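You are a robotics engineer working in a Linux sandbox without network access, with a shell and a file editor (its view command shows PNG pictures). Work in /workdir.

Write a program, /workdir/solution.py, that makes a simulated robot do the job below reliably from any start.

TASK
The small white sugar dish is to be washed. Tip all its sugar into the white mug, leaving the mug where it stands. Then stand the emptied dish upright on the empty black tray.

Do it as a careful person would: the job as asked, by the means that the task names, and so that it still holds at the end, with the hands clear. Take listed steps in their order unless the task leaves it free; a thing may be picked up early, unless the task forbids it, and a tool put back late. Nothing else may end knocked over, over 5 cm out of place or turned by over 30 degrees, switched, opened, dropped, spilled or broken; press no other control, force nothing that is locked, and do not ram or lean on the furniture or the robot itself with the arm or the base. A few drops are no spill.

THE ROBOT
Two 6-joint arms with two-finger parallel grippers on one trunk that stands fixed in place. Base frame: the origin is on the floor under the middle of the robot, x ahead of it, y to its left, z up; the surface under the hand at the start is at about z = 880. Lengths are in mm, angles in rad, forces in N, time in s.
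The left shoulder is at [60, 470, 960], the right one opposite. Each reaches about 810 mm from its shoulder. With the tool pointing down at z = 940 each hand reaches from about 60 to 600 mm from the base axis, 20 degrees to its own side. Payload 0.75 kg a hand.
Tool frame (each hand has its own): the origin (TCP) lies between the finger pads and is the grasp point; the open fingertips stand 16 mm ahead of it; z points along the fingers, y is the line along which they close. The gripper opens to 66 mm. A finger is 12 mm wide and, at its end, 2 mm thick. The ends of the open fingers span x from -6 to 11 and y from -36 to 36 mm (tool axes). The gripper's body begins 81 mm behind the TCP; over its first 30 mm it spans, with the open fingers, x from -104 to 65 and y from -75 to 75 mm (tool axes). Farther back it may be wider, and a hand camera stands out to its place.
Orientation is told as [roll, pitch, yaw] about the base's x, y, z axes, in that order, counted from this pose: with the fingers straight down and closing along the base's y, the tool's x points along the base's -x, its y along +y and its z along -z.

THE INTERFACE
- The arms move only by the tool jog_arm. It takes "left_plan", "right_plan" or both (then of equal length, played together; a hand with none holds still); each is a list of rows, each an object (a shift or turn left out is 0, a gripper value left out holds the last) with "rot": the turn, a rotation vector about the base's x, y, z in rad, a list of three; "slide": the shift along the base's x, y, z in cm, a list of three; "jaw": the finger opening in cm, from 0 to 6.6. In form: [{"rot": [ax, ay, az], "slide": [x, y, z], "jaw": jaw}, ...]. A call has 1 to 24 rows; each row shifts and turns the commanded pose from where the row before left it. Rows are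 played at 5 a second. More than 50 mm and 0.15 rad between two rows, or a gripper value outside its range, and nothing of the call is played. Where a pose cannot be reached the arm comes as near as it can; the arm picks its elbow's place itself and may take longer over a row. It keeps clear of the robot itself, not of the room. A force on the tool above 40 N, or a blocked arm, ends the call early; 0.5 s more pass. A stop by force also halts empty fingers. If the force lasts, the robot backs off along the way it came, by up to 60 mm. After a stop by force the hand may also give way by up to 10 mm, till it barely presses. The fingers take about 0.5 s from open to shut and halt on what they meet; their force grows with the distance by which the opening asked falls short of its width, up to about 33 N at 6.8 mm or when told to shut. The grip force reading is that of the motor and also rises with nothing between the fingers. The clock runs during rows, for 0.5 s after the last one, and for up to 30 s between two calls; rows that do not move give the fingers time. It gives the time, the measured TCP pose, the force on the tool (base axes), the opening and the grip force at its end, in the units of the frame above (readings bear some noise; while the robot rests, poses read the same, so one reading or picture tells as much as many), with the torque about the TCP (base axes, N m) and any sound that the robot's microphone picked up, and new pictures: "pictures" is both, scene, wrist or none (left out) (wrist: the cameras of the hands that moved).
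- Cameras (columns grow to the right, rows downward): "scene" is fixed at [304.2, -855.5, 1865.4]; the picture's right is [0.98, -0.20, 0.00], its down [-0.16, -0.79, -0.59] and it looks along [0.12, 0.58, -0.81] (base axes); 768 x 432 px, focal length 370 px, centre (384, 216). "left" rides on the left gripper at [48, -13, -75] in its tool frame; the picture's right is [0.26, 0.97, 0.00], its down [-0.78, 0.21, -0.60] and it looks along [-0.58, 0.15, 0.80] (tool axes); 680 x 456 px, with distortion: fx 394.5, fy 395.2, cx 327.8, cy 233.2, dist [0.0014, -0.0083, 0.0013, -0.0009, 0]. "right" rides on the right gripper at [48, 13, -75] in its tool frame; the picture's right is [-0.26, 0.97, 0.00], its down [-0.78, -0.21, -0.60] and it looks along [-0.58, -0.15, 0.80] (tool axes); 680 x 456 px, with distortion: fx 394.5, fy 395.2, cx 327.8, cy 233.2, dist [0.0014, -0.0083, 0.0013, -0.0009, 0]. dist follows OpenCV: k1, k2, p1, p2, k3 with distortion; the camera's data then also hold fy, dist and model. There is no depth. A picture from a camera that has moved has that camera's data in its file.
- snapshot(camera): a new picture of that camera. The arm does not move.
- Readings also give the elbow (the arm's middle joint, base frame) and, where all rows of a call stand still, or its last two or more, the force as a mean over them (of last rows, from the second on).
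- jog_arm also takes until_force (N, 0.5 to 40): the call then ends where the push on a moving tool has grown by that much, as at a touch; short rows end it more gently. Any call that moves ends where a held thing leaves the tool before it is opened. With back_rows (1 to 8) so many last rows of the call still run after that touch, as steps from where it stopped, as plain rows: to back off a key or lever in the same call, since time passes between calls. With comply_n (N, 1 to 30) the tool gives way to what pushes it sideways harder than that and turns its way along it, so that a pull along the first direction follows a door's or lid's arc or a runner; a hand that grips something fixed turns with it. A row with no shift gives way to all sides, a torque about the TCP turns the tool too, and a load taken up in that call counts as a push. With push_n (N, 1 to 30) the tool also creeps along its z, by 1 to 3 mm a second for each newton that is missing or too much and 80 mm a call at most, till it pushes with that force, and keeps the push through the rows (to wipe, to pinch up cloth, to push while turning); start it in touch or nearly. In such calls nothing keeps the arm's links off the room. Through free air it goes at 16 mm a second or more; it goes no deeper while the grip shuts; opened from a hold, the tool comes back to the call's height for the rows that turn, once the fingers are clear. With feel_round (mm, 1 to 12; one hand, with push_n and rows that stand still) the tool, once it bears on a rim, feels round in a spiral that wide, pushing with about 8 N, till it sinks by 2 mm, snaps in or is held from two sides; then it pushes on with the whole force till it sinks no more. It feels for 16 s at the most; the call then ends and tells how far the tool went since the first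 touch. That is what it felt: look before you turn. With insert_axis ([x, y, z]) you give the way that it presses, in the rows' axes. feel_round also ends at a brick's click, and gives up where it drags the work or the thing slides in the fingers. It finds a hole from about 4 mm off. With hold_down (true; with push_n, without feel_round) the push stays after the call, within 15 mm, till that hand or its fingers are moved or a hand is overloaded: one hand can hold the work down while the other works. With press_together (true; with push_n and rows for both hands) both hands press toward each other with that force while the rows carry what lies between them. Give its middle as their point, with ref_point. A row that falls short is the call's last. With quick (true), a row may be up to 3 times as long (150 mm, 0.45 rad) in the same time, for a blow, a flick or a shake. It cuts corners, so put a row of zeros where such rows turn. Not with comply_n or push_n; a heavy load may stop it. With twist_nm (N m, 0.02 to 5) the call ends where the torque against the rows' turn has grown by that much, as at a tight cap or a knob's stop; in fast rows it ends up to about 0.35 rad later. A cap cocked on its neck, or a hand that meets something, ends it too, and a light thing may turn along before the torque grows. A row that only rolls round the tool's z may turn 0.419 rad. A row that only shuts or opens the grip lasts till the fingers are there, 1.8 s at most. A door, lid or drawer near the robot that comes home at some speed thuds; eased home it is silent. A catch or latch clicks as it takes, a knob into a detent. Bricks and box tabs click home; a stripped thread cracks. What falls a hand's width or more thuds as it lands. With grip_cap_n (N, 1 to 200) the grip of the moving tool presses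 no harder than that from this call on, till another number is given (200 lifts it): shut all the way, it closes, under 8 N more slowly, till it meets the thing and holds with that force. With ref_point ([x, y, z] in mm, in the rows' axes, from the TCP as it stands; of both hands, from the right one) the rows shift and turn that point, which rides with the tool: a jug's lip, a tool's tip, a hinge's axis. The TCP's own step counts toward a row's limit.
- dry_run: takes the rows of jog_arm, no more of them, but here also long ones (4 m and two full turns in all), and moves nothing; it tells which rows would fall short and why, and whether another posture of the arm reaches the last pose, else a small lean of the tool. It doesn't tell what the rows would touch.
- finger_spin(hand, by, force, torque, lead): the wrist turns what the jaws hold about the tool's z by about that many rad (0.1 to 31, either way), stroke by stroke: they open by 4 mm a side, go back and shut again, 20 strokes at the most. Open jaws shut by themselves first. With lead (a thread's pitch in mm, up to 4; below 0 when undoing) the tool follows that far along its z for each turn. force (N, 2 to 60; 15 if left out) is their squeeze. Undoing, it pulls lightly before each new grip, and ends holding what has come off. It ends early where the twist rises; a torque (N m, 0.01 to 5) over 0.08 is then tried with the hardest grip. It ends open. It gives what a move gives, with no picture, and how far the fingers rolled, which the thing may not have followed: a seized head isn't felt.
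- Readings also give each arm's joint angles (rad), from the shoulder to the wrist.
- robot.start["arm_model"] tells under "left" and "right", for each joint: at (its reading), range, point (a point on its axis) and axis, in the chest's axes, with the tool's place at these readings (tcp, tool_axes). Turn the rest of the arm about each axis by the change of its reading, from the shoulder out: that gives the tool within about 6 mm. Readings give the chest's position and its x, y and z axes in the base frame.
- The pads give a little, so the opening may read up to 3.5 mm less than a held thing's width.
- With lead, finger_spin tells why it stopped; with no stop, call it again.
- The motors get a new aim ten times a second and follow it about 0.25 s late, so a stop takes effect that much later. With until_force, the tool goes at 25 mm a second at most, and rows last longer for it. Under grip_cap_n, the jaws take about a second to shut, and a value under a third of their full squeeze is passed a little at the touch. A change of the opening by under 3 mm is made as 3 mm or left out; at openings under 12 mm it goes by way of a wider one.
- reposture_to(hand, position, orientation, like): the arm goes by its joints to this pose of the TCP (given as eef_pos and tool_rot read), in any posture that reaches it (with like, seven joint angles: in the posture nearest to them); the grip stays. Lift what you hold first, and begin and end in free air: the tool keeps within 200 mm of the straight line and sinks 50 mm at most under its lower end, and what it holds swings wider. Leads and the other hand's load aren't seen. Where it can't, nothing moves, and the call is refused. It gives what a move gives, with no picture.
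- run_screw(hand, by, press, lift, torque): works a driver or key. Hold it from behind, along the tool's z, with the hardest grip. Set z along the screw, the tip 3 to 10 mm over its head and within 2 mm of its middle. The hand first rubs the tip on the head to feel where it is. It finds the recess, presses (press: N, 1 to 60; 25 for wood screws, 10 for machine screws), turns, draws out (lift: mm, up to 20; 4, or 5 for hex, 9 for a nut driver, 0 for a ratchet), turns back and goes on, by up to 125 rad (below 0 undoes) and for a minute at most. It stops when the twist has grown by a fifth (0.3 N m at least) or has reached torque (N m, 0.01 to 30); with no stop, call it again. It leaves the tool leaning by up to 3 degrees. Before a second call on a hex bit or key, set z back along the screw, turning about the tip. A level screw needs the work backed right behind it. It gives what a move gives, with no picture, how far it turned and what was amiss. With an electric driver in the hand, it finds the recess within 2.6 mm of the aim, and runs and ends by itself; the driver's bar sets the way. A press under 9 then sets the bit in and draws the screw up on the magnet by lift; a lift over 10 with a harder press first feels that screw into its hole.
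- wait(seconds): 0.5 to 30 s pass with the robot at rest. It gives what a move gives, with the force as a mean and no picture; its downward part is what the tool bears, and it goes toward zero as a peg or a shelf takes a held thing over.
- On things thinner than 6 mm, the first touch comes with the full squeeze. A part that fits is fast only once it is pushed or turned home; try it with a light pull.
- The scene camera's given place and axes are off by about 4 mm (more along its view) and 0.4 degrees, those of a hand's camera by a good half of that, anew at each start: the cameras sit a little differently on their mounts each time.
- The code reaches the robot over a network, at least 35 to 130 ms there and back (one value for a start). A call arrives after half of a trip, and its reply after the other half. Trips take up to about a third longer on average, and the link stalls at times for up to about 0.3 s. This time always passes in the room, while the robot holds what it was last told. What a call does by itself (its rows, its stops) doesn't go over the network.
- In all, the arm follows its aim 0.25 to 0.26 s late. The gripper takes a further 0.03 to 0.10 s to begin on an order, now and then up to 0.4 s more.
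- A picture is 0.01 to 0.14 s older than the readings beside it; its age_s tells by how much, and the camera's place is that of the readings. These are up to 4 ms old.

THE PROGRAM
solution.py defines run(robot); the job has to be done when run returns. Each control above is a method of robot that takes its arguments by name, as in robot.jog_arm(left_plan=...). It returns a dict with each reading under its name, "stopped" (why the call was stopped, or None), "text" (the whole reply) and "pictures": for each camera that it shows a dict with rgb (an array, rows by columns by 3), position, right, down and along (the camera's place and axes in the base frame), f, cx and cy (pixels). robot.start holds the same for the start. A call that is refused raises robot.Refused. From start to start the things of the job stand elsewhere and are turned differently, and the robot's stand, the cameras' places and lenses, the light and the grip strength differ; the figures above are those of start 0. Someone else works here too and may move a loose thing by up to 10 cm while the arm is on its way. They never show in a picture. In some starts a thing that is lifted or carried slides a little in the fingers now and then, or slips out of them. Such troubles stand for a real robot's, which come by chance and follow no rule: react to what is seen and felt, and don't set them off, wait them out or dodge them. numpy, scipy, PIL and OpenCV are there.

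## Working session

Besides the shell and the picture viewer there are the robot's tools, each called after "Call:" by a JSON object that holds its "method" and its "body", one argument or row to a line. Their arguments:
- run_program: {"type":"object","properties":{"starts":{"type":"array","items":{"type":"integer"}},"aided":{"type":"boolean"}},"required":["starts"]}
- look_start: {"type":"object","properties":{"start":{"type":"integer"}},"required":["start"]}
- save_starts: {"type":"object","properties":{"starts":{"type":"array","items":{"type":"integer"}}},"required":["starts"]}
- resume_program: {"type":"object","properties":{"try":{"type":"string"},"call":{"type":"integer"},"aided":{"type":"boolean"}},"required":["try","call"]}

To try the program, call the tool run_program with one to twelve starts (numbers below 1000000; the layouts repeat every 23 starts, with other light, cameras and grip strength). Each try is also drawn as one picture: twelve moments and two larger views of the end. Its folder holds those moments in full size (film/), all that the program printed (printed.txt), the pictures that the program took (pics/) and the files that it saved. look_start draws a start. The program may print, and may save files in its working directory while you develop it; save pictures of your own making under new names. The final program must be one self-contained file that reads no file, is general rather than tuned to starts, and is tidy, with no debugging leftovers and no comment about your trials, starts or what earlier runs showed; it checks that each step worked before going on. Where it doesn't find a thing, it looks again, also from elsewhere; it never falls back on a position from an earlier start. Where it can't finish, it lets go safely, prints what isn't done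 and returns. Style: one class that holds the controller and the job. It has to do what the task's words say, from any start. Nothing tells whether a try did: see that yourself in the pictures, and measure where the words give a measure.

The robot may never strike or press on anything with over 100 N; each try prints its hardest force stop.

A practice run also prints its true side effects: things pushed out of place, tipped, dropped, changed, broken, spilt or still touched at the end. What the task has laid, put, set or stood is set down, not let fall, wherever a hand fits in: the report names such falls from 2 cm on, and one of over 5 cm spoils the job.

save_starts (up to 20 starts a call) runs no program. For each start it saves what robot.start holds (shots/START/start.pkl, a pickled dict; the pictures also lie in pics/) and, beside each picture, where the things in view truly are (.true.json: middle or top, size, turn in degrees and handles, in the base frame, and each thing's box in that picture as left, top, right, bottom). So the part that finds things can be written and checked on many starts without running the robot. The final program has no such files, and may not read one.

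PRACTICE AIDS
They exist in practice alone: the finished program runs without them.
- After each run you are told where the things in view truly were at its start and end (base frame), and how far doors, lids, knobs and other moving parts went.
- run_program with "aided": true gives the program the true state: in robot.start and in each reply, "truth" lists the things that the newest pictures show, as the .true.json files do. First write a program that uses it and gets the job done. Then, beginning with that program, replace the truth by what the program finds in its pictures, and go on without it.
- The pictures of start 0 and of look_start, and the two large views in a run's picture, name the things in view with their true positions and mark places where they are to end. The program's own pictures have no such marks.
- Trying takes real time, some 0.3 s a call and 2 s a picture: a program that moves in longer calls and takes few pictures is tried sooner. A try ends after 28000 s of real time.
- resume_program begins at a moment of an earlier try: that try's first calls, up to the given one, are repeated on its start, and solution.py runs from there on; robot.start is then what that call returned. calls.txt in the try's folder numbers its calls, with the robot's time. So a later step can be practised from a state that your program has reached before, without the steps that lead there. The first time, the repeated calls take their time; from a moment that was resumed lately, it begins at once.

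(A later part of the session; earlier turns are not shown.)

```bash
cd /workdir; sed -n 330,700p dev/main.py
```

```text
                cv2.fillConvexPoly(hidden, cv2.convexHull(corners), 1)
        hidden = cv2.dilate(hidden, np.ones((5, 5) if view.name == "scene" else (11, 11)))
        hidden[:3] = hidden[-3:] = hidden[:, :3] = hidden[:, -3:] = 1
        return 1 - hidden.astype(np.float32)

    def plan_view(self, view, images, height, middle, reach, pitch, yaw=0.0):
        """The images as seen from straight above on a level plane, and the places of their cells."""
        steps = np.arange(-reach, reach + 1e-6, pitch)
        cells = np.stack(np.meshgrid(steps, steps, [0], indexing="ij"), -1)[:, :, 0]
        places = carry(pose(turn(Z * yaw), (middle[0], middle[1], height)), cells)
        pixels = pixels_of(view, carry(inverse(self.camera(view)), places)).astype(np.float32)
        return [cv2.remap(image, pixels[..., 0], pixels[..., 1], cv2.INTER_LINEAR, borderMode=cv2.BORDER_REPLICATE)
                for image in images], places

    # ------------------------------------------------------------------ rims

    def ring_candidates(self, view, thing, middle, reach):
        """Places, best first, where a bright ring of the thing's size lies at its height."""
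        shape, pitch = SHAPES[thing], 1.5
        radius, flank = shape.radius - shape.band / 2, shape.band / 2 + 3.6
        (grey, clear), places = self.plan_view(view, [view.log, self.unhidden(view, thing)],
                                               self.place(thing)[2], middle, reach + 55, pitch)
        grey = cv2.GaussianBlur(grey, (0, 0), 0.7)
        margin = int(55 / pitch)

        def at(image, offset):
            i, j = margin + np.rint(offset[:2] / pitch).astype(int)
            return image[i:i + len(image) - 2 * margin, j:j + len(image) - 2 * margin]

        total = count = 0
        for spoke in spokes(40):
            crest, shown = at(grey, spoke * radius), at(clear, spoke * radius)
            outer = np.tanh((crest - at(grey, spoke * (radius + flank))) / 0.15)
            inner = np.tanh((crest - at(grey, spoke * (radius - flank))) / 0.1)
            total, count = total + shown * (0.55 * outer + 0.45 * inner), count + shown
        score = total / np.maximum(count, 28)
        peaks = np.argwhere((score == cv2.dilate(score, np.ones((15, 15)))) & (score > 0.38))
        peaks = sorted(peaks, key=lambda peak: -score[tuple(peak)])[:5]
        return [(score[tuple(peak)], places[tuple(peak + margin)]) for peak in peaks]

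    def rim_edges(self, view, thing, state):
        """Curves in the picture along the rim's outer and inner edge.

        The camera of the holding hand sees the near side alone, but with the dish's shoulder as a third curve.
        """
        shape = SHAPES[thing]
        rings, around = [(shape.radius, 0), (shape.radius - shape.band, 0)], spokes(120)
        if thing == "dish" and view.name == self.holder:
            eye = (inverse(self.grip) @ self.arms[view.name].lens)[:3, 3]
            rings, around = rings + [shape.outline[1]], spokes(60, np.arctan2(eye[1], eye[0]) - 0.7, 1.4)
        frame = inverse(self.camera(view, state)) @ self.rim(thing, state, view.motors)
        return pixels_of(view, carry(frame, [around * radius - Z * depth for radius, depth in rings]))

    @staticmethod
    def outward(curves):
        along = np.gradient(curves, axis=-2)
        normal = along[..., ::-1] * [1, -1] / (np.linalg.norm(along, axis=-1, keepdims=True) + 1e-9)
        return normal * np.sign(np.sum((curves - curves.mean(-2, keepdims=True)) * normal))

    def align_rim(self, view, thing, clear):
        """The likely state whose rim runs best along the picture's edges."""
        curves, slope = jacobian(lambda state: self.rim_edges(view, thing, state), self.state)
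        normal = self.outward(curves)
        near = np.all((curves > -40) & (curves < np.array(view.grey.shape[::-1]) + 40), axis=-1)
        if near[0].sum() < 20:
            return None
        band = np.median(np.linalg.norm(curves[0] - curves[1], axis=1)[near[0]])
        curves, slope, normal = curves[near], slope[near], normal[near]
        root = np.linalg.cholesky(self.covariance + 1e-12 * np.eye(len(self.state)))
        modes = np.linalg.svd(np.einsum("na,nas->ns", normal, slope) @ root, full_matrices=False)[2][:5]
        basis = root @ modes.T
        motion = (slope @ basis).reshape(-1, 5)

        smooth = cv2.GaussianBlur(view.log, (0, 0), max(0.6, band / 10))
        gy, gx = np.gradient(smooth)
        double = np.column_stack([normal[:, 0] ** 2 - normal[:, 1] ** 2, 2 * normal[:, 0] * normal[:, 1]])
        elite, spread = np.zeros((1, 5)), 1.3
        for blur in np.array([3, 2, 1.3, 1]) * max(0.9, band / 6):
            a, b, energy = (cv2.GaussianBlur(part, (0, 0), blur)
                            for part in (gx * gx - gy * gy, 2 * gx * gy, gx * gx + gy * gy))
            scale = clear / (energy + (0.03 / blur) ** 2)
            a, b = a * scale, b * scale
            trials = elite[self.random.integers(len(elite), size=4000)] + spread * self.random.normal(size=(4000, 5))
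            trials = np.vstack([elite, trials])
            moved = np.rint(curves + (trials @ motion.T).reshape(len(trials), -1, 2)).astype(int)
            u, v = np.clip(moved[..., 0], 0, a.shape[1] - 1), np.clip(moved[..., 1], 0, a.shape[0] - 1)
            score = (a[v, u] * double[:, 0] + b[v, u] * double[:, 1]).mean(1) - 0.002 * np.sum(trials ** 2, axis=1)
            elite, spread = trials[np.argsort(-score)[:25]], spread * 0.35
        return self.state + basis @ elite[0]

    def fit_rim(self, view, thing):
        """Fit the state to the thing's rim in one picture; the estimate itself stays as it is."""
        held = thing == "dish" and view.name == self.holder
        clear = np.pad(np.ones_like(view.grey)[6:, 6:], 3) if held else self.unhidden(view, thing)
        state = self.align_rim(view, thing, clear)
        if state is None:
            return None
        information = np.linalg.inv(self.covariance)
        offsets = np.arange(-13, 13.1, 0.25)
        for reach in (1.6, 1.0, 0.7, 0.5):
            curves = self.rim_edges(view, thing, state)
            normal = self.outward(curves)
            band = np.abs(np.sum((curves[0] - curves[1]) * normal[0], axis=1))
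            shown = sample(clear, curves) > 0.99
            if shown.sum() < 24:
                return None
            profile = sample(view.grey, curves[:, :, None] + offsets[:, None] * normal[:, :, None])
            rise = 4 * gaussian_filter1d(uniform_filter1d(profile, 3, axis=1), 3, axis=2, order=1)
            rise = np.abs(rise) if held else rise * np.array([-1, 1])[:, None, None]
            peak = (rise >= np.roll(rise, 1, 2)) & (rise >= np.roll(rise, -1, 2))
            rise = rise * peak * (np.abs(offsets) <= reach * np.clip(0.45 * band, 2.2, 6)[:, None])
            found = curves + offsets[rise.argmax(2)][..., None] * normal
            contrast = rise.max(2) / (sample(view.grey, found) + 20)
            weight = shown * np.clip((contrast - 0.006) / 0.02, 0, 1)
            noise = 0.5 + 0.03 * np.median(band[shown.any(0)])

            def misses(trial):
                return np.sum((self.rim_edges(view, thing, trial) - found) * normal, axis=-1).ravel()

            for _ in range(2):
                miss, slope = jacobian(misses, state)
                trust = weight.ravel() / (1 + (miss / (2.5 * reach * noise)) ** 2) / (8 * noise ** 2)
                # Blur widens or narrows a rim as a whole, so its size is trusted less than its place.
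                pull = np.diag(trust) - np.outer(trust, trust) / (trust.sum() + 1 / 0.35 ** 2)
                total = information + slope.T @ pull @ slope
                state = state - np.linalg.solve(total, information @ (state - self.state) + slope.T @ pull @ miss)
        agree = (weight > 0.3) & (np.abs(misses(state)).reshape(shown.shape) < 1.6 * noise)
        parts = agree.sum(1) / np.maximum(shown.sum(1), 1)
        change = state - self.state
        return SimpleNamespace(state=state, covariance=np.linalg.inv(total), shown=shown.mean(), parts=parts,
                               match=(parts.sum() - 0.67 * parts.min()) / (len(parts) - 0.67),
                               surprise=np.sqrt(change @ information @ change))

    def adopt(self, fit, least_shown):
        good = fit is not None and fit.shown >= least_shown and fit.match > LEAST_MATCH and fit.surprise < MOST_SURPRISE
        if good:
            self.state, self.covariance = fit.state, fit.covariance
        return good

    def sight_in_place(self, view, thing):
        """Measure a thing where it is thought to stand; a doubtful fit has to lie on a bright ring as well."""
        before = self.state, self.covariance
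        fit = self.fit_rim(view, thing)
        if self.adopt(fit, 0.35):
            if fit.parts.min() > 0.85 or self.ring_candidates(view, thing, self.place(thing), 4):
                return True
        self.state, self.covariance = before
        return False

    def sight_anew(self, view, thing):
        """Search a picture for a thing that is not yet found, or may have been moved."""
        middle, reach = (self.place(thing), 150) if thing in self.seen else (WORK_MIDDLE, 400)
        least = 0.45 if thing == "dish" and self.emptied else 0.62  # an empty dish is as bright as its rim
        for score, place in self.ring_candidates(view, thing, middle, reach)[:2]:
            before = self.state.copy(), self.covariance.copy()
            self.restart(thing, [*place[:2], self.state[self.slot[thing]][2]], [25, 25, 0.5])
            if score > least and self.adopt(self.fit_rim(view, thing), 0.55):
                self.seen.add(thing)
                return True
            self.state, self.covariance = before
        return False

    def sight(self, views, thing):
        """Measure a standing thing in these pictures, the most trusted first; the cameras that show it."""
        shown = set()
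        for view in views:
            if (thing in self.seen and self.sight_in_place(view, thing)) or (not shown and self.sight_anew(view, thing)):
                shown.add(view.name)
        return shown

    def look_round(self, hand):
        """Look with the fixed camera and an empty hand's; for each thing, the cameras that show it."""
        views = [self.look("scene"), self.look(hand)]
        return {thing: self.sight(views, thing) for thing in ("mug", "dish")}

    def track_seat(self, view):
        """Follow the dish's seat in the fingers, where it may have stayed, or slid a little, or far."""
        before, best, to_beat = self.covariance.copy(), None, 0
        for slide in (0.15, 1, 3):
            self.loosen("seat", SEAT_SLIDE * slide)
            fit = self.fit_rim(view, "dish")
            if fit is not None and fit.surprise < MOST_SURPRISE and fit.match > to_beat:
                best, to_beat = fit, fit.match + 0.05
            if to_beat > 0.92:
                break
        self.covariance = before
        return self.adopt(best, 0.3)

    def graininess(self, view):
        """Share of the dish's visible inside that is rough with grains."""
        shape = SHAPES["dish"]
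        eye = inverse(self.rim("dish", motors=view.motors)) @ self.camera(view)
        rows, columns = np.mgrid[:view.grey.shape[0]:3, :view.grey.shape[1]:3].reshape(2, -1)
        slant = rays_of(view, np.column_stack([columns, rows]).astype(float)) @ eye[:3, :3].T
        hit = eye[:2, 3] - slant[:, :2] * eye[2, 3] / np.minimum(slant[:, 2:], -1e-3)
        clear = cv2.erode(self.unhidden(view, "dish"), np.ones((15, 15)))
        inside = (np.linalg.norm(hit, axis=1) < shape.radius - 8) & (clear[rows, columns] > 0)
        gy, gx = np.gradient(cv2.GaussianBlur(view.log, (0, 0), 1.3))
        xx, xy, yy = (cv2.GaussianBlur(part, (0, 0), 4) for part in (gx * gx, gx * gy, gy * gy))
        weakest = np.sqrt(np.maximum((xx + yy) / 2 - np.hypot((xx - yy) / 2, xy), 0))
        return np.sum(weakest[rows, columns][inside] > 0.012) / max(inside.sum(), 1)

    # ------------------------------------------------------------------ the tray and the table

    def tray_match(self, views, middle, reach):
        """Score and frame of the best dark rectangle of the tray's size."""
        pitch, best = 5, (0, None)
        half = np.rint(TRAY_SIZE / 2 / pitch).astype(int)
        images = [[cv2.GaussianBlur(view.log, (0, 0), 0.6 if view.name == "scene" else 1.5), self.unhidden(view)]
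                  for view in views]
        for yaw in np.radians(np.arange(0, 180, 4)):
            total, count = np.zeros(2)
            plans = [self.plan_view(view, pair, self.table() + 0.7 * TRAY_RIM, middle, reach + 200, pitch, yaw)
                     for view, pair in zip(views, images)]
            for axis, sign in product((0, 1), (1, -1)):
                step, shown = 0, 0
                for (grey, clear), _ in plans:
                    inner, outer = (np.min([np.roll(grey, -sign * k, axis) for k in band], 0)
                                    for band in ((-3, -2, -1), (3, 4)))
                    visible = np.roll(clear, 3 * sign, axis) * np.roll(clear, -4 * sign, axis)
                    step, shown = step + visible * np.tanh((outer - inner) / 0.3), shown + visible
                length = 2 * half[1 - axis] - 7
                side = [np.roll(uniform_filter1d(part / np.maximum(shown, 1), length, 1 - axis), -sign * half[axis], axis)
                        for part in (step, shown)]
                total, count = total + side[0] / 4, count + side[1] / 4
            score = (total / np.maximum(count, 0.8))[40:-40, 40:-40]
            peak = np.unravel_index(score.argmax(), score.shape)
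            if score[peak] > best[0]:
                best = score[peak], pose(turn(Z * yaw), plans[0][1][40:-40, 40:-40][peak])
        return best

    def sight_tray(self, views):
        """Find the tray near its last place or before either arm; true where it shows."""
        areas = [(self.tray[:3, 3], 150)] if self.tray is not None else [
            (arm.shoulder + X * 370, 260) for arm in self.arms.values()]
        score, frame = max((self.tray_match(views, *area) for area in areas), key=lambda match: match[0])
        if score > 0.72:
            self.tray = frame
        return score > 0.72

    def on_tray(self, place):
        """Whether a dish at this place stands on the tray's floor, clear of its rim."""
        offset = carry(inverse(self.tray), place)[:2]
        return np.all(np.abs(offset) < TRAY_SIZE / 2 - SHAPES["dish"].radius - 15)

    def bare_share(self, view, spots):
        """For each spot, how much of the table round it looks as plain as the table round the dish."""
        (rgb, clear), places = self.plan_view(view, [cv2.GaussianBlur(view.rgb, (0, 0), 1), self.unhidden(view)],
                                              self.table(), self.place("dish"), 330, 6)
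        colour, shown = np.log(rgb + 12), clear > 0.99

        def around(spot, radius):
            return np.linalg.norm(places[..., :2] - spot[:2], axis=-1) < radius

        sampled = shown & around(self.place("dish"), 130)
        if not sampled.any():
            return np.full(len(spots), 0.5)
        change = colour - np.median(colour[sampled], axis=0)
        plain = (np.ptp(change, axis=-1) < 0.13) & (np.abs(change.mean(-1) + 0.1) < 0.45)
        rating = np.where(shown, plain, 0.85)
        return np.array([rating[around(spot, 60)].mean() for spot in spots])

    # ------------------------------------------------------------------ planning

    def outline(self, hand):
        """Points on the hand and on what it holds, in the tool's frame."""
        if hand != self.holder:
            return HAND_POINTS
        return np.vstack([HAND_POINTS, carry(self.seat(), body_points(SHAPES["dish"]))])

    def joint_room(self, hand, tools):
        q = np.array([self.motors_for(hand, tool) for tool in tools])
        if len(q) > 1 and np.abs(np.diff(q, axis=0)).max() > 1.5:
            return -1.0
        return min((q - self.arms[hand].low).min(), (self.arms[hand].high - q).min())

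    def ease(self, hand, tools, points=HAND_POINTS):
        """1 where these poses keep well off the joints' limits, the mug and the table; 0 where they touch one."""
        ease = min(self.joint_room(hand, tools) / 0.12, 1)
        if ease > 0 and "mug" in self.seen:
            cloud = np.vstack([carry(tool, points) for tool in tools]) - self.place("mug")
            radius, height, mug = np.hypot(cloud[:, 0], cloud[:, 1]), cloud[:, 2], SHAPES["mug"]
            gaps = [np.hypot(np.maximum(radius - reach, 0), np.maximum(height + depth, 0)).min()
                    for reach, depth in MUG_ENVELOPE]
            ease = min(ease, min(gaps) / 25, (height.min() + mug.height + 25) / 25)
        return ease

    def wrist(self, hand, tool):
        """From the shoulder to the wrist, for a tool pose."""
        return tool[:3, 3] - tool[:3, 2] * self.arms[hand].hand - self.arms[hand].shoulder

    def drawn_in(self, hand, tool, reach=EASY_REACH):
        """The pose, drawn toward the shoulder by as much as its wrist lies beyond this reach."""
        wrist = self.wrist(hand, tool)
        most = np.sqrt(max(reach ** 2 - wrist[2] ** 2, 1))
        return shifted(tool, wrist * (X + Y) * min(0, most / np.hypot(*wrist[:2]) - 1))

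    def raised(self, hand, tool, points=None):
        """The pose above this one from which the hand and its load pass over the mug."""
        lift = self.table() + CRUISE - carry(tool, self.outline(hand) if points is None else points)[:, 2].min()
        return self.drawn_in(hand, shifted(tool, Z * lift)) if lift > 0 else tool

    def sweep(self, hand, start, end):
        """Poses from one to another, round the shoulder."""
        first, last = (self.bearing(hand, tool[:3, 3]) for tool in (start, end))

        def facing(angle):
            return pose(turn(Z * angle), self.arms[hand].shoulder)

        near, far = inverse(facing(first)) @ start, inverse(facing(last)) @ end
        shift, spin = gap(near, far)
        count = max(len(line(start, end)), len(line(near, far)))
        return [facing(first + (last - first) * part) @ shifted(near, shift * part, spin * part)
                for part in np.arange(1, count + 1) / count]

    def aimed(self, hand, eye, target):
        """The tool pose from which its camera, at this place, has the target between the fingertips."""
        lens = self.arms[hand].lens
        sight = lens[:3, :3] @ [0, -0.25, 0.97]
        toward = (target - eye) / np.linalg.norm(target - eye)
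        rot = (turn(Z * (np.arctan2(toward[1], toward[0]) + np.arctan2(-sight[1], -sight[0])))
               @ turn(-Y * (np.arccos(-toward[2]) - np.arccos(sight[2]))) @ TOOL_DOWN)
        rot = turn(np.cross(rot @ sight, toward)) @ rot
        return pose(rot, eye - rot @ lens[:3, 3])

    def close_view(self, hand, target, swing, slant):
        """A pose for a close look at a place, from as near to the wanted direction as the arm allows."""
        options = []
        for share, extra in product((1, 0.5, 0), (0, 0.2, 0.4)):
            toward = turn(Z * (self.bearing(hand, target) + share * swing)) @ turn(-Y * (slant + extra)) @ -Z
            tool = self.aimed(hand, target - 240 * toward, target)
            tool = self.raised(hand, tool)
            options.append((self.ease(hand, [tool]) + 0.1 * share - 0.2 * extra, tool))
        return max(options, key=lambda option: option[0])[1]

    def plan_stand(self, hand, place, seat):
        """Ease and tool pose for taking or leaving the dish, upright with its rim at this place."""
        options = []
        loaded = np.vstack([HAND_POINTS, carry(seat, body_points(SHAPES["dish"]))])
        for swing in np.linspace(-1.2, 1.2, 17):
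            tool = pose(turn(Z * (self.bearing(hand, place) + swing)), place) @ inverse(seat)
            hover, lifted = tool @ pose(at=-Z * HOVER), shifted(tool, Z * LIFT_OFF)
            empty = [tool] + line(tool, hover, 35) + line(hover, self.raised(hand, hover, HAND_POINTS), 35)
            top = self.raised(hand, lifted, loaded)
            upright = np.linalg.norm(gap(lifted, top)[0][:2]) < 5
            full = self.ease(hand, line(lifted, top, 25), HAND_POINTS if upright else loaded)
            options.append((min(self.ease(hand, empty), full) - 0.1 * abs(swing), tool))
        return max(options, key=lambda option: option[0])

    def plan_pass(self, hand, place, seat, view):
        """A bare spot for the dish, near its place, that both hands reach."""
        spots = [place + spoke * distance for distance in (50, 80, 110, 145, 185, 230) for spoke in spokes(16)]
        reach = [np.linalg.norm((spot - self.arms[self.worker].shoulder)[:2]) for spot in spots]
        spots = [spot for spot, far in zip(spots, reach) if far < 660]
        best = (0, None)
        for bare, spot in sorted(zip(self.bare_share(view, spots), spots), key=lambda pair: -pair[0]):
            worth = 4 * bare - 2.8 - np.linalg.norm(spot - place) / 600
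            if worth > best[0]:
                ease = min(self.plan_stand(self.worker, spot, wall_grip(self.worker))[0],
                           self.plan_stand(hand, spot, seat)[0])
                best = max(best, (worth - 1.5 * max(0, 0.9 - ease), spot), key=lambda option: option[0])
        if best[1] is None:
            raise RuntimeError("no bare spot is in the reach of both hands")
        return best[1]

    def pour_tool(self, plan, tilt, drawn=True):
        """Where the tool belongs at this tilt of the dish, in degrees."""
        outflow = turn(Z * plan.yaw) @ plan.lip
        rot = turn(np.cross(Z, outflow) * np.radians(tilt)) @ turn(Z * plan.yaw)
        lip = plan.mug - outflow * LIP_SETBACK + Z * np.interp(tilt, *LIP_HEIGHT)
        tool = pose(rot, lip - rot @ plan.lip * SHAPES["dish"].radius) @ inverse(self.seat())
```

```bash
cd /workdir; sed -n 700,1100p dev/main.py; cat dev/debug.py
```

```text
        tool = pose(rot, lip - rot @ plan.lip * SHAPES["dish"].radius) @ inverse(self.seat())
        return self.drawn_in(self.holder, tool, np.interp(tilt, (45, 64), (EASY_REACH, FULL_REACH))) if drawn else tool

    def plan_pour(self, hand):
        """The way of tipping that best keeps off the joints' limits, the mug and whatever stands behind it."""
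        mug, options = self.place("mug"), []
        for swing, lip in product(np.radians(np.arange(-75, 61, 7.5)), np.radians([50, 60, 70, 80, 90])):
            plan = SimpleNamespace(mug=mug, yaw=self.bearing(hand, mug) + MIRROR[hand] * swing,
                                   lip=turn(-Z * MIRROR[hand] * lip) @ X)
            tools = [self.pour_tool(plan, tilt) for tilt in (0, *TILT_STOPS, TILT_MOST)]
            ease = self.ease(hand, tools)
            early, *flowing = (np.linalg.norm(self.wrist(hand, self.pour_tool(plan, tilt, False)))
                               for tilt in (55, 73, 95, 115))
            if ease > 0.15 and max(flowing) < FULL_REACH + 6:
                stretch = max(0, early - 540) / 120 + max(0, max(flowing) - 520) / 80
                beyond = max(carry(tool, HAND_POINTS)[:, 0].max() for tool in tools) - max(mug[0] + 50, 620)
                bend = min(self.motors_for(hand, tool)[4] for tool in tools)
                worth = ease + 0.4 * min(bend, 0.7) - max(0, beyond) / 150 - stretch - 0.3 * abs(lip - 1.25)
                options.append((worth, plan))
        if not options:
            raise RuntimeError("the mug stands where the hand cannot tip the dish over it")
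        return max(options, key=lambda option: option[0])[1]

    # ------------------------------------------------------------------ moving

    def aim_for(self, hand, q):
        """The command that brings the joints to these angles, against their sag and their friction."""
        arm = self.arms[hand]
        load = [1, np.linalg.norm((self.links(hand, q)[2][:3, 3] - arm.shoulder)[:2]) / 1000]
        trail = load @ JOINT_SAG + load @ JOINT_FRICTION * arm.heading
        return shifted(self.links(hand, q + trail)[2], arm.lead[:3], arm.lead[3:])

    def follow(self, hand, tools, jaw=None, rest=0, in_air=True):
        """Lead the tool through these poses, and learn from what it misses the last one by."""
        arm, q = self.arms[hand], self.motors(hand)
        grip = {} if jaw is None else {"jaw": jaw / 10}
        rows = []
        for tool in tools:
            previous, q = q, self.motors_for(hand, tool)
            arm.heading = np.clip(arm.heading + (q - previous) / 0.002, -1, 1)
            for step in line(arm.command, self.aim_for(hand, q), 45, 0.14):
                shift, spin = gap(arm.command, step)
                rows.append({"slide": list(shift / 10), "rot": list(spin), **grip})
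                arm.command = step
        self.play(hand, rows + [{"slide": [0, 0, 0], **grip}] * rest)
        if tools and in_air:
            miss = np.concatenate(gap(self.read_pose(hand), self.links(hand, q)[2]))
            arm.lead = np.clip(arm.lead + 0.7 * miss, -LEAD_LIMIT, LEAD_LIMIT)

    def play(self, hand, rows):
        """Send rows to an arm; a call that ends early, or a dish that is gone, is a setback."""
        arm = self.arms[hand]
        for first in range(0, len(rows), 24):
            self.reading = self.robot.jog_arm(**{f"{hand}_plan": rows[first:first + 24]})
            trouble = self.reading["stopped"] or ("out of reach" in self.reading["text"] and "a pose is out of reach")
            if trouble:
                arm.heading = np.zeros(6)
                arm.command = self.aim_for(hand, self.motors(hand))
            if hand == self.holder and self.reading[f"{hand}_width"] < 1.2:
                self.let_go(40)
                trouble = "the dish has slipped from the fingers"
            if trouble:
                raise RuntimeError(trouble)

    def settle(self, hand, tool, tolerance=1.5):
        for _ in range(3):
            if np.linalg.norm(gap(self.tool(hand), tool)[0]) < tolerance:
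                break
            self.follow(hand, [tool], rest=1)

    def move(self, hand, tool, step=25.0, **options):
        self.follow(hand, line(self.tool(hand), tool, step, step / 250), **options)

    def travel(self, hand, goal, jaw=None):
        """Up, across above the mug's height and down to a pose."""
        start = self.tool(hand)
        above, beyond = self.raised(hand, start), self.raised(hand, goal)
        if np.linalg.norm(gap(start, above)[0]) > 3:
            self.follow(hand, line(start, above, 18))
        path = self.sweep(hand, above, beyond)
        if np.linalg.norm(gap(beyond, goal)[0]) > 3:
            self.follow(hand, path, jaw)
            path = line(beyond, goal, 18)
        self.follow(hand, path, jaw, rest=2)

    def stand_by(self, hand, target, swing=0.0):
        """Draw an empty hand back near its shoulder, with its camera on a place."""
        eye = self.arms[hand].shoulder + turn(Z * (self.bearing(hand, target) + swing)) @ X * 200 + Z * 280
        self.travel(hand, self.aimed(hand, eye, target), JAW_OPEN)

    def let_go(self, spread):
        """Take the dish as standing about where the fingers had it."""
        place = self.place("dish")
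        self.holder = None
        self.restart("dish", [*place[:2], TRAY_FLOOR * self.on_tray(place)], [spread, spread, 1])

    # ------------------------------------------------------------------ the job

    def survey(self):
        """Find the dish, the mug and the tray, looking from elsewhere for what is hidden."""
        views = {name: self.view_of(name, self.robot.start["pictures"][name]) for name in ("scene", *HANDS)}
        for swing in (0.0, 0.9, -0.5, None):
            for view, thing in product(views.values(), ("mug", "dish")):
                if view.name == "scene" or len(self.seen) < 2:
                    self.sight([view], thing)
            if self.tray is None and not self.sight_tray([views["scene"]]):
                self.sight_tray(list(views.values()))
            if (len(self.seen) == 2 and self.tray is not None) or swing is None:
                break
            for hand in HANDS:
                target = WORK_MIDDLE if len(self.seen) < 2 else self.arms[hand].shoulder * Y + WORK_MIDDLE
                self.stand_by(hand, target, -MIRROR[hand] * swing)
            views = {name: self.look(name) for name in views}
        missing = [name for name in ("dish", "mug") if name not in self.seen] + ["black tray"] * (self.tray is None)
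        if missing:
            raise RuntimeError(f"not found: {', '.join(missing)}")
        self.worker, self.helper = sorted(HANDS, key=lambda hand: np.linalg.norm(
            self.arms[hand].shoulder - self.tray[:3, 3]))

    def locate(self, thing):
        """Make sure of a standing thing's place, looking from elsewhere if need be."""
        free = [hand for hand in (self.helper, self.worker) if hand != self.holder]
        for swing in (None, 0.0, 0.9, -0.6):
            for hand in free if swing is not None else []:
                self.stand_by(hand, self.place(thing), -MIRROR[hand] * swing)
            if any(self.sight([self.look(name)], thing) for name in ("scene", *free)):
                return
        raise RuntimeError(f"the {thing} is not to be seen standing upright")

    def inspect(self, hand, thing):
        """Two close looks at a thing, which also show how the hand's joints and camera are off."""
        sightings = 0
        for swing, slant in ((-0.7, 0.45), (0.7, 0.8), (0.2, 0.3), (-0.3, 0.7)):
            self.travel(hand, self.close_view(hand, self.place(thing), MIRROR[hand] * swing, slant), JAW_OPEN)
            cameras = self.look_round(hand)[thing]
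            if not cameras:
                self.locate(thing)
            sightings += hand in cameras
            if sightings == 2:
                return
        if not sightings:
            raise RuntimeError(f"the {hand} hand's camera does not show the {thing}")

    def fetch(self):
        """Take the dish with the working hand, or with the other where that one cannot."""
        for hand, other in ((self.worker, self.helper), (self.helper, self.worker)):
            if self.plan_stand(hand, self.place("dish"), wall_grip(hand))[0] > 0.45:
                if hand == self.helper:
                    self.passing_spot = self.plan_pass(hand, self.place("dish"), wall_grip(hand), self.look("scene"))
                self.stand_by(other, self.place("mug"))
                self.look_round(other)
                if hand == self.worker and not self.emptied:
                    self.inspect(hand, "mug")
                self.inspect(hand, "dish")
                self.pick(hand)
                return
        raise RuntimeError("the dish stands where neither hand can take it")

    def confirm(self, hand, places):
        """Look from close by that the dish and the mug still stand where they stood."""
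        shown = self.look_round(hand)["dish"]
        if not shown or any(np.linalg.norm(self.place(thing) - places[thing]) > 12 for thing in places):
            raise RuntimeError("the dish or the mug is no longer where it stood")

    def pick(self, hand):
        """Pinch the dish's wall, lift it a little and see that it came along."""
        grip = wall_grip(hand)
        places = {thing: self.place(thing) for thing in SHAPES}
        ease, planned = self.plan_stand(hand, places["dish"], grip)
        if ease < 0.25:
            raise RuntimeError("the dish is too hard to reach for this hand")
        hover = planned @ pose(at=-Z * HOVER)
        self.travel(hand, hover, JAW_OPEN)
        self.settle(hand, hover, 3)
        self.confirm(hand, places)
        near = shifted(planned, self.place("dish") - places["dish"]) @ pose(at=-Z * 34)
        self.move(hand, near, 12, jaw=JAW_ASTRIDE, rest=1)
        self.settle(hand, near, 2)
        self.confirm(hand, places)
        tool = shifted(planned, self.place("dish") - places["dish"])
        self.move(hand, tool, 7, rest=1)
        if np.linalg.norm(gap(self.tool(hand), tool)[0]) > 7:
            raise RuntimeError("the fingers did not get astride the dish's wall")
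        self.settle(hand, tool, 2)
        self.follow(hand, [], jaw=0, rest=6)
        if not 1.5 < self.reading[f"{hand}_width"] < 12:
            self.follow(hand, [], jaw=JAW_ASTRIDE, rest=3)
            raise RuntimeError("the fingers did not close on the dish's wall")
        self.origin = self.place("dish")
        shallow = self.tool(hand)[:3, :3].T @ Z * (tool[2, 3] - self.tool(hand)[2, 3])
        self.grip, self.holder = grip, hand
        self.restart("seat", [*shallow, 0, 0, 0], SEAT_AT_GRASP)
        self.track_seat(self.look(hand))
        self.move(hand, shifted(self.tool(hand), Z * LIFT_OFF), 5, rest=3)
        self.track_seat(self.look(hand))

    def hover_dish(self, hand, place):
        """Carry the dish to a little above the place where its rim is to stand."""
        self.travel(hand, shifted(self.plan_stand(hand, place, self.seat())[1], Z * 30))
        self.track_seat(self.look(hand))

    def set_down(self, hand, place):
        """Lower the hovering dish till it stands, let go and draw back."""
        rim = self.rim("dish")
        upright = pose(turn(Z * np.arctan2(rim[1, 0], rim[0, 0])), place)
        low = shifted(upright @ inverse(self.seat()), Z * 10)
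        self.move(hand, low, 7, rest=1)
        self.settle(hand, low)
        self.track_seat(self.look(hand))
        tool = upright @ inverse(self.seat())
        self.move(hand, shifted(tool, -Z * 3), 3, rest=2, in_air=False)
        self.let_go(6)
        self.follow(hand, [], jaw=JAW_ASTRIDE, rest=4)
        self.move(hand, tool @ pose(at=-Z * HOVER), 10)

    def put_on_table(self, place):
        hand = self.holder
        self.hover_dish(hand, place)
        self.set_down(hand, place)
        self.stand_by(hand, self.place("mug"))

    def tip(self, hand, plan, start, end):
        pace = 5 if end < start or end <= TILT_AIMED else 2 if end <= 73 else 1
        tilts = np.linspace(start, end, int(np.ceil(abs(end - start) / pace)) + 1)[1:]
        self.follow(hand, [self.pour_tool(plan, tilt) for tilt in tilts], rest=1)

    def watch_mug(self, plan, close):
        """Keep the pour aimed at the mug, which the dish may hide; one that has been moved calls for a new plan."""
        scene = self.look("scene")
        in_view = sample(self.unhidden(scene, "mug"), self.rim_edges(scene, "mug", self.state)).mean() > 0.9
        gone = not self.sight([scene, *close, self.look(self.helper)], "mug") and in_view
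        if gone or np.linalg.norm(self.place("mug") - plan.mug) > 15:
            raise RuntimeError("the mug has been moved")
        plan.mug = self.place("mug")

    def pour(self):
        """Tip the dish slowly over the mug until no grain is left in it, and right it again."""
        hand = self.holder
        self.locate("mug")
        plan = self.plan_pour(hand)
        self.travel(hand, self.pour_tool(plan, 0))
        tilt = 0
        try:
            for stop in (*TILT_STOPS, TILT_MOST, None):
                view = self.look(hand)
                self.track_seat(view)
                self.emptied = tilt >= TILT_STOPS[-1] and self.graininess(view) < 0.15
                if self.emptied or stop is None:
                    break
                if tilt <= 73:
                    self.watch_mug(plan, [view] if tilt == 0 else [])
                start, tilt = tilt, stop
                self.tip(hand, plan, start, stop)
                if tilt >= TILT_STOPS[-1]:
                    self.follow(hand, [], rest=5)
        finally:
            if self.holder and tilt:
                plan.mug = plan.mug + Z * 10
                self.tip(hand, plan, min(tilt, np.degrees(np.arccos(self.rim("dish")[2, 2]))), 0)
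        if not self.emptied:
            raise RuntimeError("sugar is left in the dish")

    def tray_middle(self):
        """Look for the tray anew; the place of the rim of a dish that stands in its middle."""
        scene = self.look("scene")
        if not self.sight_tray([scene]):
            self.sight_tray([scene, *map(self.look, HANDS)])
        return self.tray[:3, 3] * (X + Y) + Z * (self.table() + TRAY_FLOOR + SHAPES["dish"].height)

    def put_on_tray(self):
        hand, place = self.holder, self.tray_middle()
        self.hover_dish(hand, place)
        if np.linalg.norm(self.tray_middle() - place) > 35:
            raise RuntimeError("the tray has been moved")
        self.set_down(hand, place)
        self.travel(hand, self.close_view(hand, self.place("dish"), 0, 0.45), JAW_OPEN)
        view = self.look(hand)
        if self.sight([view], "dish") and self.graininess(view) > 0.15:
            self.emptied = False
            raise RuntimeError("sugar is left in the dish")
        self.stand_by(hand, self.place("dish"))

    def step(self):
        """Do what comes next; true once the job is seen to be done."""
        if len(self.seen) < 2 or self.tray is None:
            self.survey()
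        elif self.holder == self.helper:
            self.put_on_table(self.passing_spot)
        elif self.holder and not self.emptied:
            self.pour()
        elif self.holder:
            self.put_on_tray()
        else:
            self.locate("dish")
            if self.emptied:
                self.tray_middle()
                if self.on_tray(self.place("dish")):
                    return True
            self.fetch()
        return False

    def give_up(self):
        """Stand a held dish back where it was taken, draw back and tell what is left to do."""
        try:
            if self.holder:
                self.put_on_table(self.origin)
            for hand in HANDS:
                self.stand_by(hand, WORK_MIDDLE)
        except (RuntimeError, self.robot.Refused) as setback:
            print(f"Could not draw back: {setback}.")
        left = ["the sugar is not all in the mug"] * (not self.emptied) + ["the dish does not stand on the black tray"]
        print(f"Not done: {' and '.join(left)}.")

    def run(self):
        setbacks = 0
        for _ in range(STEPS_ALLOWED):
            try:
                if self.step():
                    print("Done: the sugar is in the mug and the dish stands on the black tray.")
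                    return
            except (RuntimeError, self.robot.Refused) as setback:
                print(f"Setback: {setback}.")
                setbacks += 1
                if setbacks > SETBACKS_ALLOWED:
                    break
        self.give_up()


def run(robot):
    SugarDishJob(robot).run()


# ---- practice instrumentation ----
import pickle, time, traceback, copy
np.set_printoptions(linewidth=220, suppress=True, precision=1)
LOG = open('log.txt', 'w')
class Spy:
    def __init__(s, robot): s.rb = robot; s.start = robot.start; s.Refused = robot.Refused; s.n = 0; s.truth = {}; s.last = {}; s.events = []; s.take(robot.start)
    def take(s, r):
        T = r.get('truth') or []
        if isinstance(T, dict): T = T['things']
        if r.get('pictures'):
            s.truth = {t['name']: t for t in T}
            for k in ('mug', 'black tray', 'sugar dish'):
                if k in s.truth:
                    c = np.array(s.truth[k].get('centre') or s.truth[k].get('top'), float)
                    if k == 'sugar dish' and getattr(s, 'job', None) and (s.job.holder or s.job.origin is not None and k not in s.last): s.last.pop(k, 0) if s.job.holder else s.last.update({k: c}); continue
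                    if k in s.last and np.linalg.norm(c - s.last[k]) > 4: s.events.append(f'{k} moved {c - s.last[k]} @{s.n}')
                    s.last[k] = c
        return r
    def __getattr__(s, k):
        if k == 'job': raise AttributeError
        f = getattr(s.rb, k)
        def g(**kw): s.n += 1; return s.take(f(**kw))
        return g
class Debug(SugarDishJob):
    def __init__(s, robot): s.records = []; s.calls = []; s.fits = ''; s.fmax = 0; s.stage = ''; robot.job = s; s.holder = s.origin = None; super().__init__(robot)
    def say(s, *a): print(f'[{s.robot.n:3d} {s.reading["t"]:5.1f}]', *a, file=LOG)
    def err(s, thing):
        t = s.robot.truth.get({'dish': 'sugar dish'}.get(thing, thing))
        if not t: return ''
        c = np.array(t['centre'], float)
        if thing == 'mug': a = np.radians(t['yaw']); c[:2] -= 17 * np.array([np.cos(a), np.sin(a)])
        rim = s.rim(thing); e = carry(rim, -Z * SHAPES[thing].height / 2) - c
        return f'err {e} tilt {np.degrees(np.arccos(min(1,rim[2,2]))):.1f}/{t["tilt"]}'
    def view_of(s, name, picture):
        v = super().view_of(name, picture); v.n = s.robot.n; v.truth = s.robot.truth
        s.records.append(dict(n=v.n, name=name, picture={k: p for k, p in picture.items() if k != 'rgb'}, state=s.state.copy(), covariance=s.covariance.copy(), holder=s.holder, grip=s.grip, seen=set(s.seen), tray=s.tray, truth=s.robot.truth, stage=s.stage, emptied=s.emptied,
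                              reading={k: p for k, p in s.reading.items() if k not in ('pictures', 'truth')}))
        return v
    def fit_rim(s, view, thing):
        f = super().fit_rim(view, thing); s.fits += (f' ({np.round(f.parts*100).astype(int)} s{f.shown:.2f} u{f.surprise:.1f})' if f else ' (-)'); return f
    def ring_candidates(s, *a):
        c = super().ring_candidates(*a); s.fits += (f' ring{c[0][0]:.2f}' if c else ' noring'); return c
    def sight_in_place(s, view, thing):
        s.fits = ''; ok = super().sight_in_place(view, thing)
        if ok or '[' in s.fits: s.say(f'  #{view.n} {view.name} {thing}', 'OK' if ok else '--', s.fits, s.place(thing), s.err(thing))
        return ok
    def sight_anew(s, view, thing):
        s.fits = ''; known = thing in s.seen; old = s.place(thing); ok = super().sight_anew(view, thing)
        if ok or '[' in s.fits: s.say(f'  #{view.n} {view.name} {thing} anew', 'OK' if ok else '--', s.fits, s.place(thing), s.err(thing))
        if ok and known: s.robot.events.append(f'{thing} anew by {view.name} {np.linalg.norm(s.place(thing) - old):.0f} @{view.n}')
        return ok
    def track_seat(s, view):
        s.fits = ''; old = s.state[s.slot['seat']].copy(); ok = super().track_seat(view); k = [1, 1, 1, 57.3, 57.3, 57.3]
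        s.say(f'  {view.name} seat', 'OK' if ok else '--', s.fits, s.state[s.slot['seat']] * k, s.err('dish'), 'w', s.reading[f'{s.holder}_width'], 'grain %.3f' % s.graininess(view))
        d = (s.state[s.slot['seat']] - old) * k
        if not ok: s.robot.events.append(f'seat lost @{view.n}')
        elif s.stage != 'pick' and abs(d).max() > 2.8: s.robot.events.append(f'slide z{d[2]:.0f} r{d[4]:.0f} @{view.n}')
        return ok
    def graininess(s, view):
        g = super().graininess(view)
        if not s.holder: s.say('  grain %.3f' % g)
        return g
    def tray_match(s, *a):
        r = super().tray_match(*a); s.say('  tray', [v.name for v in a[0]], '%.2f' % r[0], r[1][:2, 3] if r[1] is not None else '', s.robot.truth.get('black tray', {}).get('top')); return r
    def plan_pour(s, hand):
        p = super().plan_pour(hand); T = [s.pour_tool(p, t) for t in range(0, 132, 10)]
        s.say('  plan swing %.0f lip %.0f draw %.0f ease %.2f room %.2f' % (np.degrees(p.yaw - s.bearing(hand, p.mug)), np.degrees(np.arctan2(p.lip[1], p.lip[0])), np.linalg.norm(gap(s.pour_tool(p,55),s.pour_tool(p,55,False))[0]), s.ease(hand, T), s.joint_room(hand, T))); return p
    def play(s, hand, rows):
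        arm = s.arms[hand]; before = s.motors(hand); cmd = arm.command.copy(); heading = arm.heading.copy()
        try: super().play(hand, rows)
        finally:
            s.fmax = max(s.fmax, np.linalg.norm(s.reading[hand + '_ft_force']))
            s.calls.append(dict(n=s.robot.n, hand=hand, rows=rows, before=before, cmd=cmd, q_cmd=s.joints_for(hand, cmd), q=s.motors(hand), heading=heading, holder=s.holder, stage=s.stage, reading={k: p for k, p in s.reading.items() if k not in ('pictures', 'truth')}))
    def follow(s, hand, tools, *a, **k):
        try: super().follow(hand, tools, *a, **k)
        except RuntimeError as e: s.say('STOP', e, s.reading['text'].replace('\n', ' | ')); raise
        d = gap(tools[-1], s.tool(hand)) if tools else (np.zeros(3), np.zeros(3))
        s.say(f'    {hand} n{len(tools)} at {s.tool(hand)[:3,3]} miss {d[0]} {np.degrees(np.linalg.norm(d[1])):.1f} lead {s.arms[hand].lead[:3]} room {s.joint_room(hand, tools) if tools else 0:.2f} q3 {s.motors(hand)[2]:.2f} F {np.linalg.norm(s.reading[hand+"_ft_force"]):.0f} w {s.reading[hand+"_width"]}')
    def step(s):
        try: return super().step()
        except Exception as e: s.say('SETBACK', e); raise
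def _stage(name):
    def f(s, *a, **k):
        s.stage = name; s.say(name, *[x for x in a if isinstance(x, str)]); return getattr(SugarDishJob, name)(s, *a, **k)
    setattr(Debug, name, f)
for _n in ('survey', 'locate', 'inspect', 'pick', 'set_down', 'pour', 'put_on_tray', 'stand_by', 'hover_dish'): _stage(_n)
def run(robot):
    job = Debug(Spy(robot))
    try: job.run()
    except Exception: print(traceback.format_exc())
    finally:
        job.say('dq', job.state[:12] * 1000, 'table %.1f' % job.table()); LOG.close()
        print('F %.0f;' % job.fmax, '; '.join(job.robot.events)[:400])
        pickle.dump(dict(start={k: ({c: {a: b for a, b in p.items() if a != 'rgb'} for c, p in v.items()} if k == 'pictures' else v) for k, v in robot.start.items()}, records=job.records, calls=job.calls), open('log.pkl', 'wb'))
```

```bash
cd /workdir; grep -n "tray" runs/012_start29/log.txt | head -60; ls runs/012_start29 runs/012_start29/pics | head -120
```

```text
4:[  0   0.0]   tray ['scene'] 0.78 [ 393.8 -500.3] [417.0, -528.0, 884.0]
5:[  0   0.0]   tray ['scene'] 0.52 [718.4 552.8] [417.0, -528.0, 884.0]
98:[ 77  95.4] put_on_tray
99:[ 78  95.4]   tray ['scene'] 0.77 [ 381.2 -513.2] [417.0, -528.0, 884.0]
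104:[ 82 101.3]   tray ['scene'] 0.67 [ 376.  -488.8] [417.0, -528.0, 884.0]
105:[ 84 101.3]   tray ['scene', 'right', 'left'] 0.86 [ 428.5 -529.4] [417.0, -528.0, 884.0]
106:[ 84 101.3] SETBACK the tray has been moved
107:[ 84 101.3] put_on_tray
108:[ 85 101.3]   tray ['scene'] 0.67 [ 375.1 -494.7] [417.0, -528.0, 884.0]
109:[ 87 101.3]   tray ['scene', 'right', 'left'] 0.87 [ 427.6 -524.5] [417.0, -528.0, 884.0]
115:[ 92 108.1]   tray ['scene'] 0.72 [ 381.7 -485.5] [417.0, -528.0, 884.0]
116:[ 92 108.1] SETBACK the tray has been moved
117:[ 92 108.1] put_on_tray
118:[ 93 108.1]   tray ['scene'] 0.72 [ 381.7 -485.5] [417.0, -528.0, 884.0]
124:[ 98 113.8]   tray ['scene'] 0.71 [ 382.4 -490.4] [417.0, -528.0, 884.0]
125:[100 113.8]   tray ['scene', 'right', 'left'] 0.89 [ 424.  -523.7] [417.0, -528.0, 884.0]
126:[100 113.8] SETBACK the tray has been moved
127:[100 113.8] put_on_tray
128:[101 113.8]   tray ['scene'] 0.70 [ 379.4 -494.9] [417.0, -528.0, 884.0]
129:[103 113.8]   tray ['scene', 'right', 'left'] 0.90 [ 430.1 -527.4] [417.0, -528.0, 884.0]
135:[108 120.6]   tray ['scene'] 0.71 [ 375.7 -487.8] [417.0, -528.0, 884.0]
136:[110 120.6]   tray ['scene', 'right', 'left'] 0.82 [ 385.6 -498.3] [417.0, -528.0, 884.0]
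137:[110 120.6] SETBACK the tray has been moved
138:[110 120.6] put_on_tray
139:[111 120.6]   tray ['scene'] 0.72 [ 378.6 -489.5] [417.0, -528.0, 884.0]
140:[113 120.6]   tray ['scene', 'right', 'left'] 0.82 [ 384.9 -493.3] [417.0, -528.0, 884.0]
146:[118 127.4]   tray ['scene'] 0.70 [ 375.1 -495.4] [417.0, -528.0, 884.0]
147:[120 127.4]   tray ['scene', 'right', 'left'] 0.89 [ 429.8 -528.5] [417.0, -528.0, 884.0]
148:[120 127.4] SETBACK the tray has been moved
149:[120 127.4] put_on_tray
150:[121 127.4]   tray ['scene'] 0.69 [ 376.4 -493.8] [417.0, -528.0, 884.0]
151:[123 127.4]   tray ['scene', 'right', 'left'] 0.89 [ 429.8 -528.5] [417.0, -528.0, 884.0]
157:[128 134.1]   tray ['scene'] 0.72 [ 380.2 -487.9] [417.0, -528.0, 884.0]
158:[128 134.1] SETBACK the tray has been moved
159:[128 134.1] put_on_tray
160:[129 134.1]   tray ['scene'] 0.72 [ 380.2 -487.9] [417.0, -528.0, 884.0]
166:[134 139.9]   tray ['scene'] 0.70 [ 376.4 -493.8] [417.0, -528.0, 884.0]
167:[136 139.9]   tray ['scene', 'right', 'left'] 0.90 [ 427.4 -525.3] [417.0, -528.0, 884.0]
168:[136 139.9] SETBACK the tray has been moved
169:[136 139.9] put_on_tray
170:[137 139.9]   tray ['scene'] 0.70 [ 375.1 -495.5] [417.0, -528.0, 884.0]
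171:[139 139.9]   tray ['scene', 'right', 'left'] 0.90 [ 427.4 -525.3] [417.0, -528.0, 884.0]
177:[144 146.6]   tray ['scene'] 0.71 [ 381.6 -486.3] [417.0, -528.0, 884.0]
178:[146 146.6]   tray ['scene', 'right', 'left'] 0.83 [ 383.  -496.2] [417.0, -528.0, 884.0]
179:[146 146.6] SETBACK the tray has been moved
180:[146 146.6] put_on_tray
181:[147 146.6]   tray ['scene'] 0.71 [ 381.6 -486.3] [417.0, -528.0, 884.0]
182:[149 146.6]   tray ['scene', 'right', 'left'] 0.83 [ 383.  -496.2] [417.0, -528.0, 884.0]
188:[154 153.4]   tray ['scene'] 0.69 [ 378.2 -497.6] [417.0, -528.0, 884.0]
189:[156 153.4]   tray ['scene', 'right', 'left'] 0.88 [ 428.4 -523.7] [417.0, -528.0, 884.0]
190:[156 153.4] SETBACK the tray has been moved
runs/012_start29:
calls.txt
film
film.png
log.pkl
log.txt
pics
printed.txt
solution.py

runs/012_start29/pics:
000_left.json
000_left.png
000_right.json
000_right.png
000_scene.json
000_scene.png
001_scene.json
001_scene.png
003_scene.json
003_scene.png
004_left.json
004_left.png
006_scene.json
006_scene.png
007_right.json
007_right.png
010_scene.json
010_scene.png
011_right.json
011_right.png
014_scene.json
014_scene.png
015_right.json
015_right.png
018_scene.json
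018_scene.png
019_right.json
019_right.png
020_scene.json
020_scene.png
021_left.json
021_left.png
022_right.json
022_right.png
026_scene.json
026_scene.png
028_scene.json
028_scene.png
029_right.json
029_right.png
031_scene.json
031_scene.png
032_right.json
032_right.png
035_scene.json
035_scene.png
036_right.json
036_right.png
038_scene.json
038_scene.png
039_right.json
039_right.png
042_right.json
042_right.png
045_right.json
045_right.png
046_scene.json
046_scene.png
050_right.json
050_right.png
051_scene.json
051_scene.png
052_left.json
052_left.png
054_right.json
054_right.png
055_scene.json
055_scene.png
056_left.json
056_left.png
058_right.json
058_right.png
059_scene.json
059_scene.png
060_left.json
060_left.png
062_right.json
062_right.png
063_scene.json
063_scene.png
064_left.json
064_left.png
066_right.json
066_right.png
067_scene.json
067_scene.png
068_left.json
068_left.png
070_right.json
070_right.png
073_right.json
073_right.png
075_right.json
075_right.png
078_right.json
078_right.png
080_right.json
080_right.png
084_right.json
084_right.png
088_scene.json
088_scene.png
092_right.json
092_right.png
093_scene.json
093_scene.png
094_right.json
094_right.png
095_left.json
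```

```bash
cd /workdir; python -c "
import cv2,numpy as np
a=cv2.imread('runs/012_start29/pics/000_scene.png'); 
import glob
fs=sorted(glob.glob('runs/012_start29/pics/*_scene.png'))
b=cv2.imread(fs[-1])
cv2.imwrite('/tmp/a.png',np.vstack([cv2.resize(a,None,fx=1.6,fy=1.6),cv2.resize(b,None,fx=1.6,fy=1.6)]))
"; cat shots/29/pics/000_scene.true.json | head -60
```

```text
{"time_s": 0.0, "things": [{"name": "sugar dish", "centre": [370.0, 92.0, 903.0], "size": [88.0, 86.0, 45.0], "yaw": 127.0, "tilt": 0, "foot_top_z": [880.0, 925.0], "box": [473, 178, 507, 208]}, {"name": "mug", "centre": [601.0, -173.0, 924.0], "size": [108.0, 74.0, 88.0], "yaw": 29.0, "tilt": 0, "foot_top_z": [880.0, 968.0], "handles": [[644.0, -149.0, 931.0]], "box": [489, 270, 544, 322]}, {"name": "black tray", "top": [417.0, -528.0, 884.0], "size": [294.0, 234.0], "yaw": -75.0}, {"name": "kettle switch", "centre": [633.0, 413.0, 918.0], "handles": [[629.0, 410.0, 922.0]], "moves": "turns", "axis": [0.5, -0.87, 0.0], "pivot": [667.0, 432.0, 918.0], "now": 0.0, "shut_open": [0.0, 14.0], "box": [631, 168, 651, 176]}, {"name": "kettle lid", "centre": [731.0, 465.0, 1095.0], "handles": [[730.0, 481.0, 1118.0]], "moves": "turns", "axis": [1.0, 0.0, 0.0], "pivot": [730.0, 406.0, 1095.0], "now": -0.0, "shut_open": [0.0, 82.0], "box": [683, 107, 736, 135]}]}
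```

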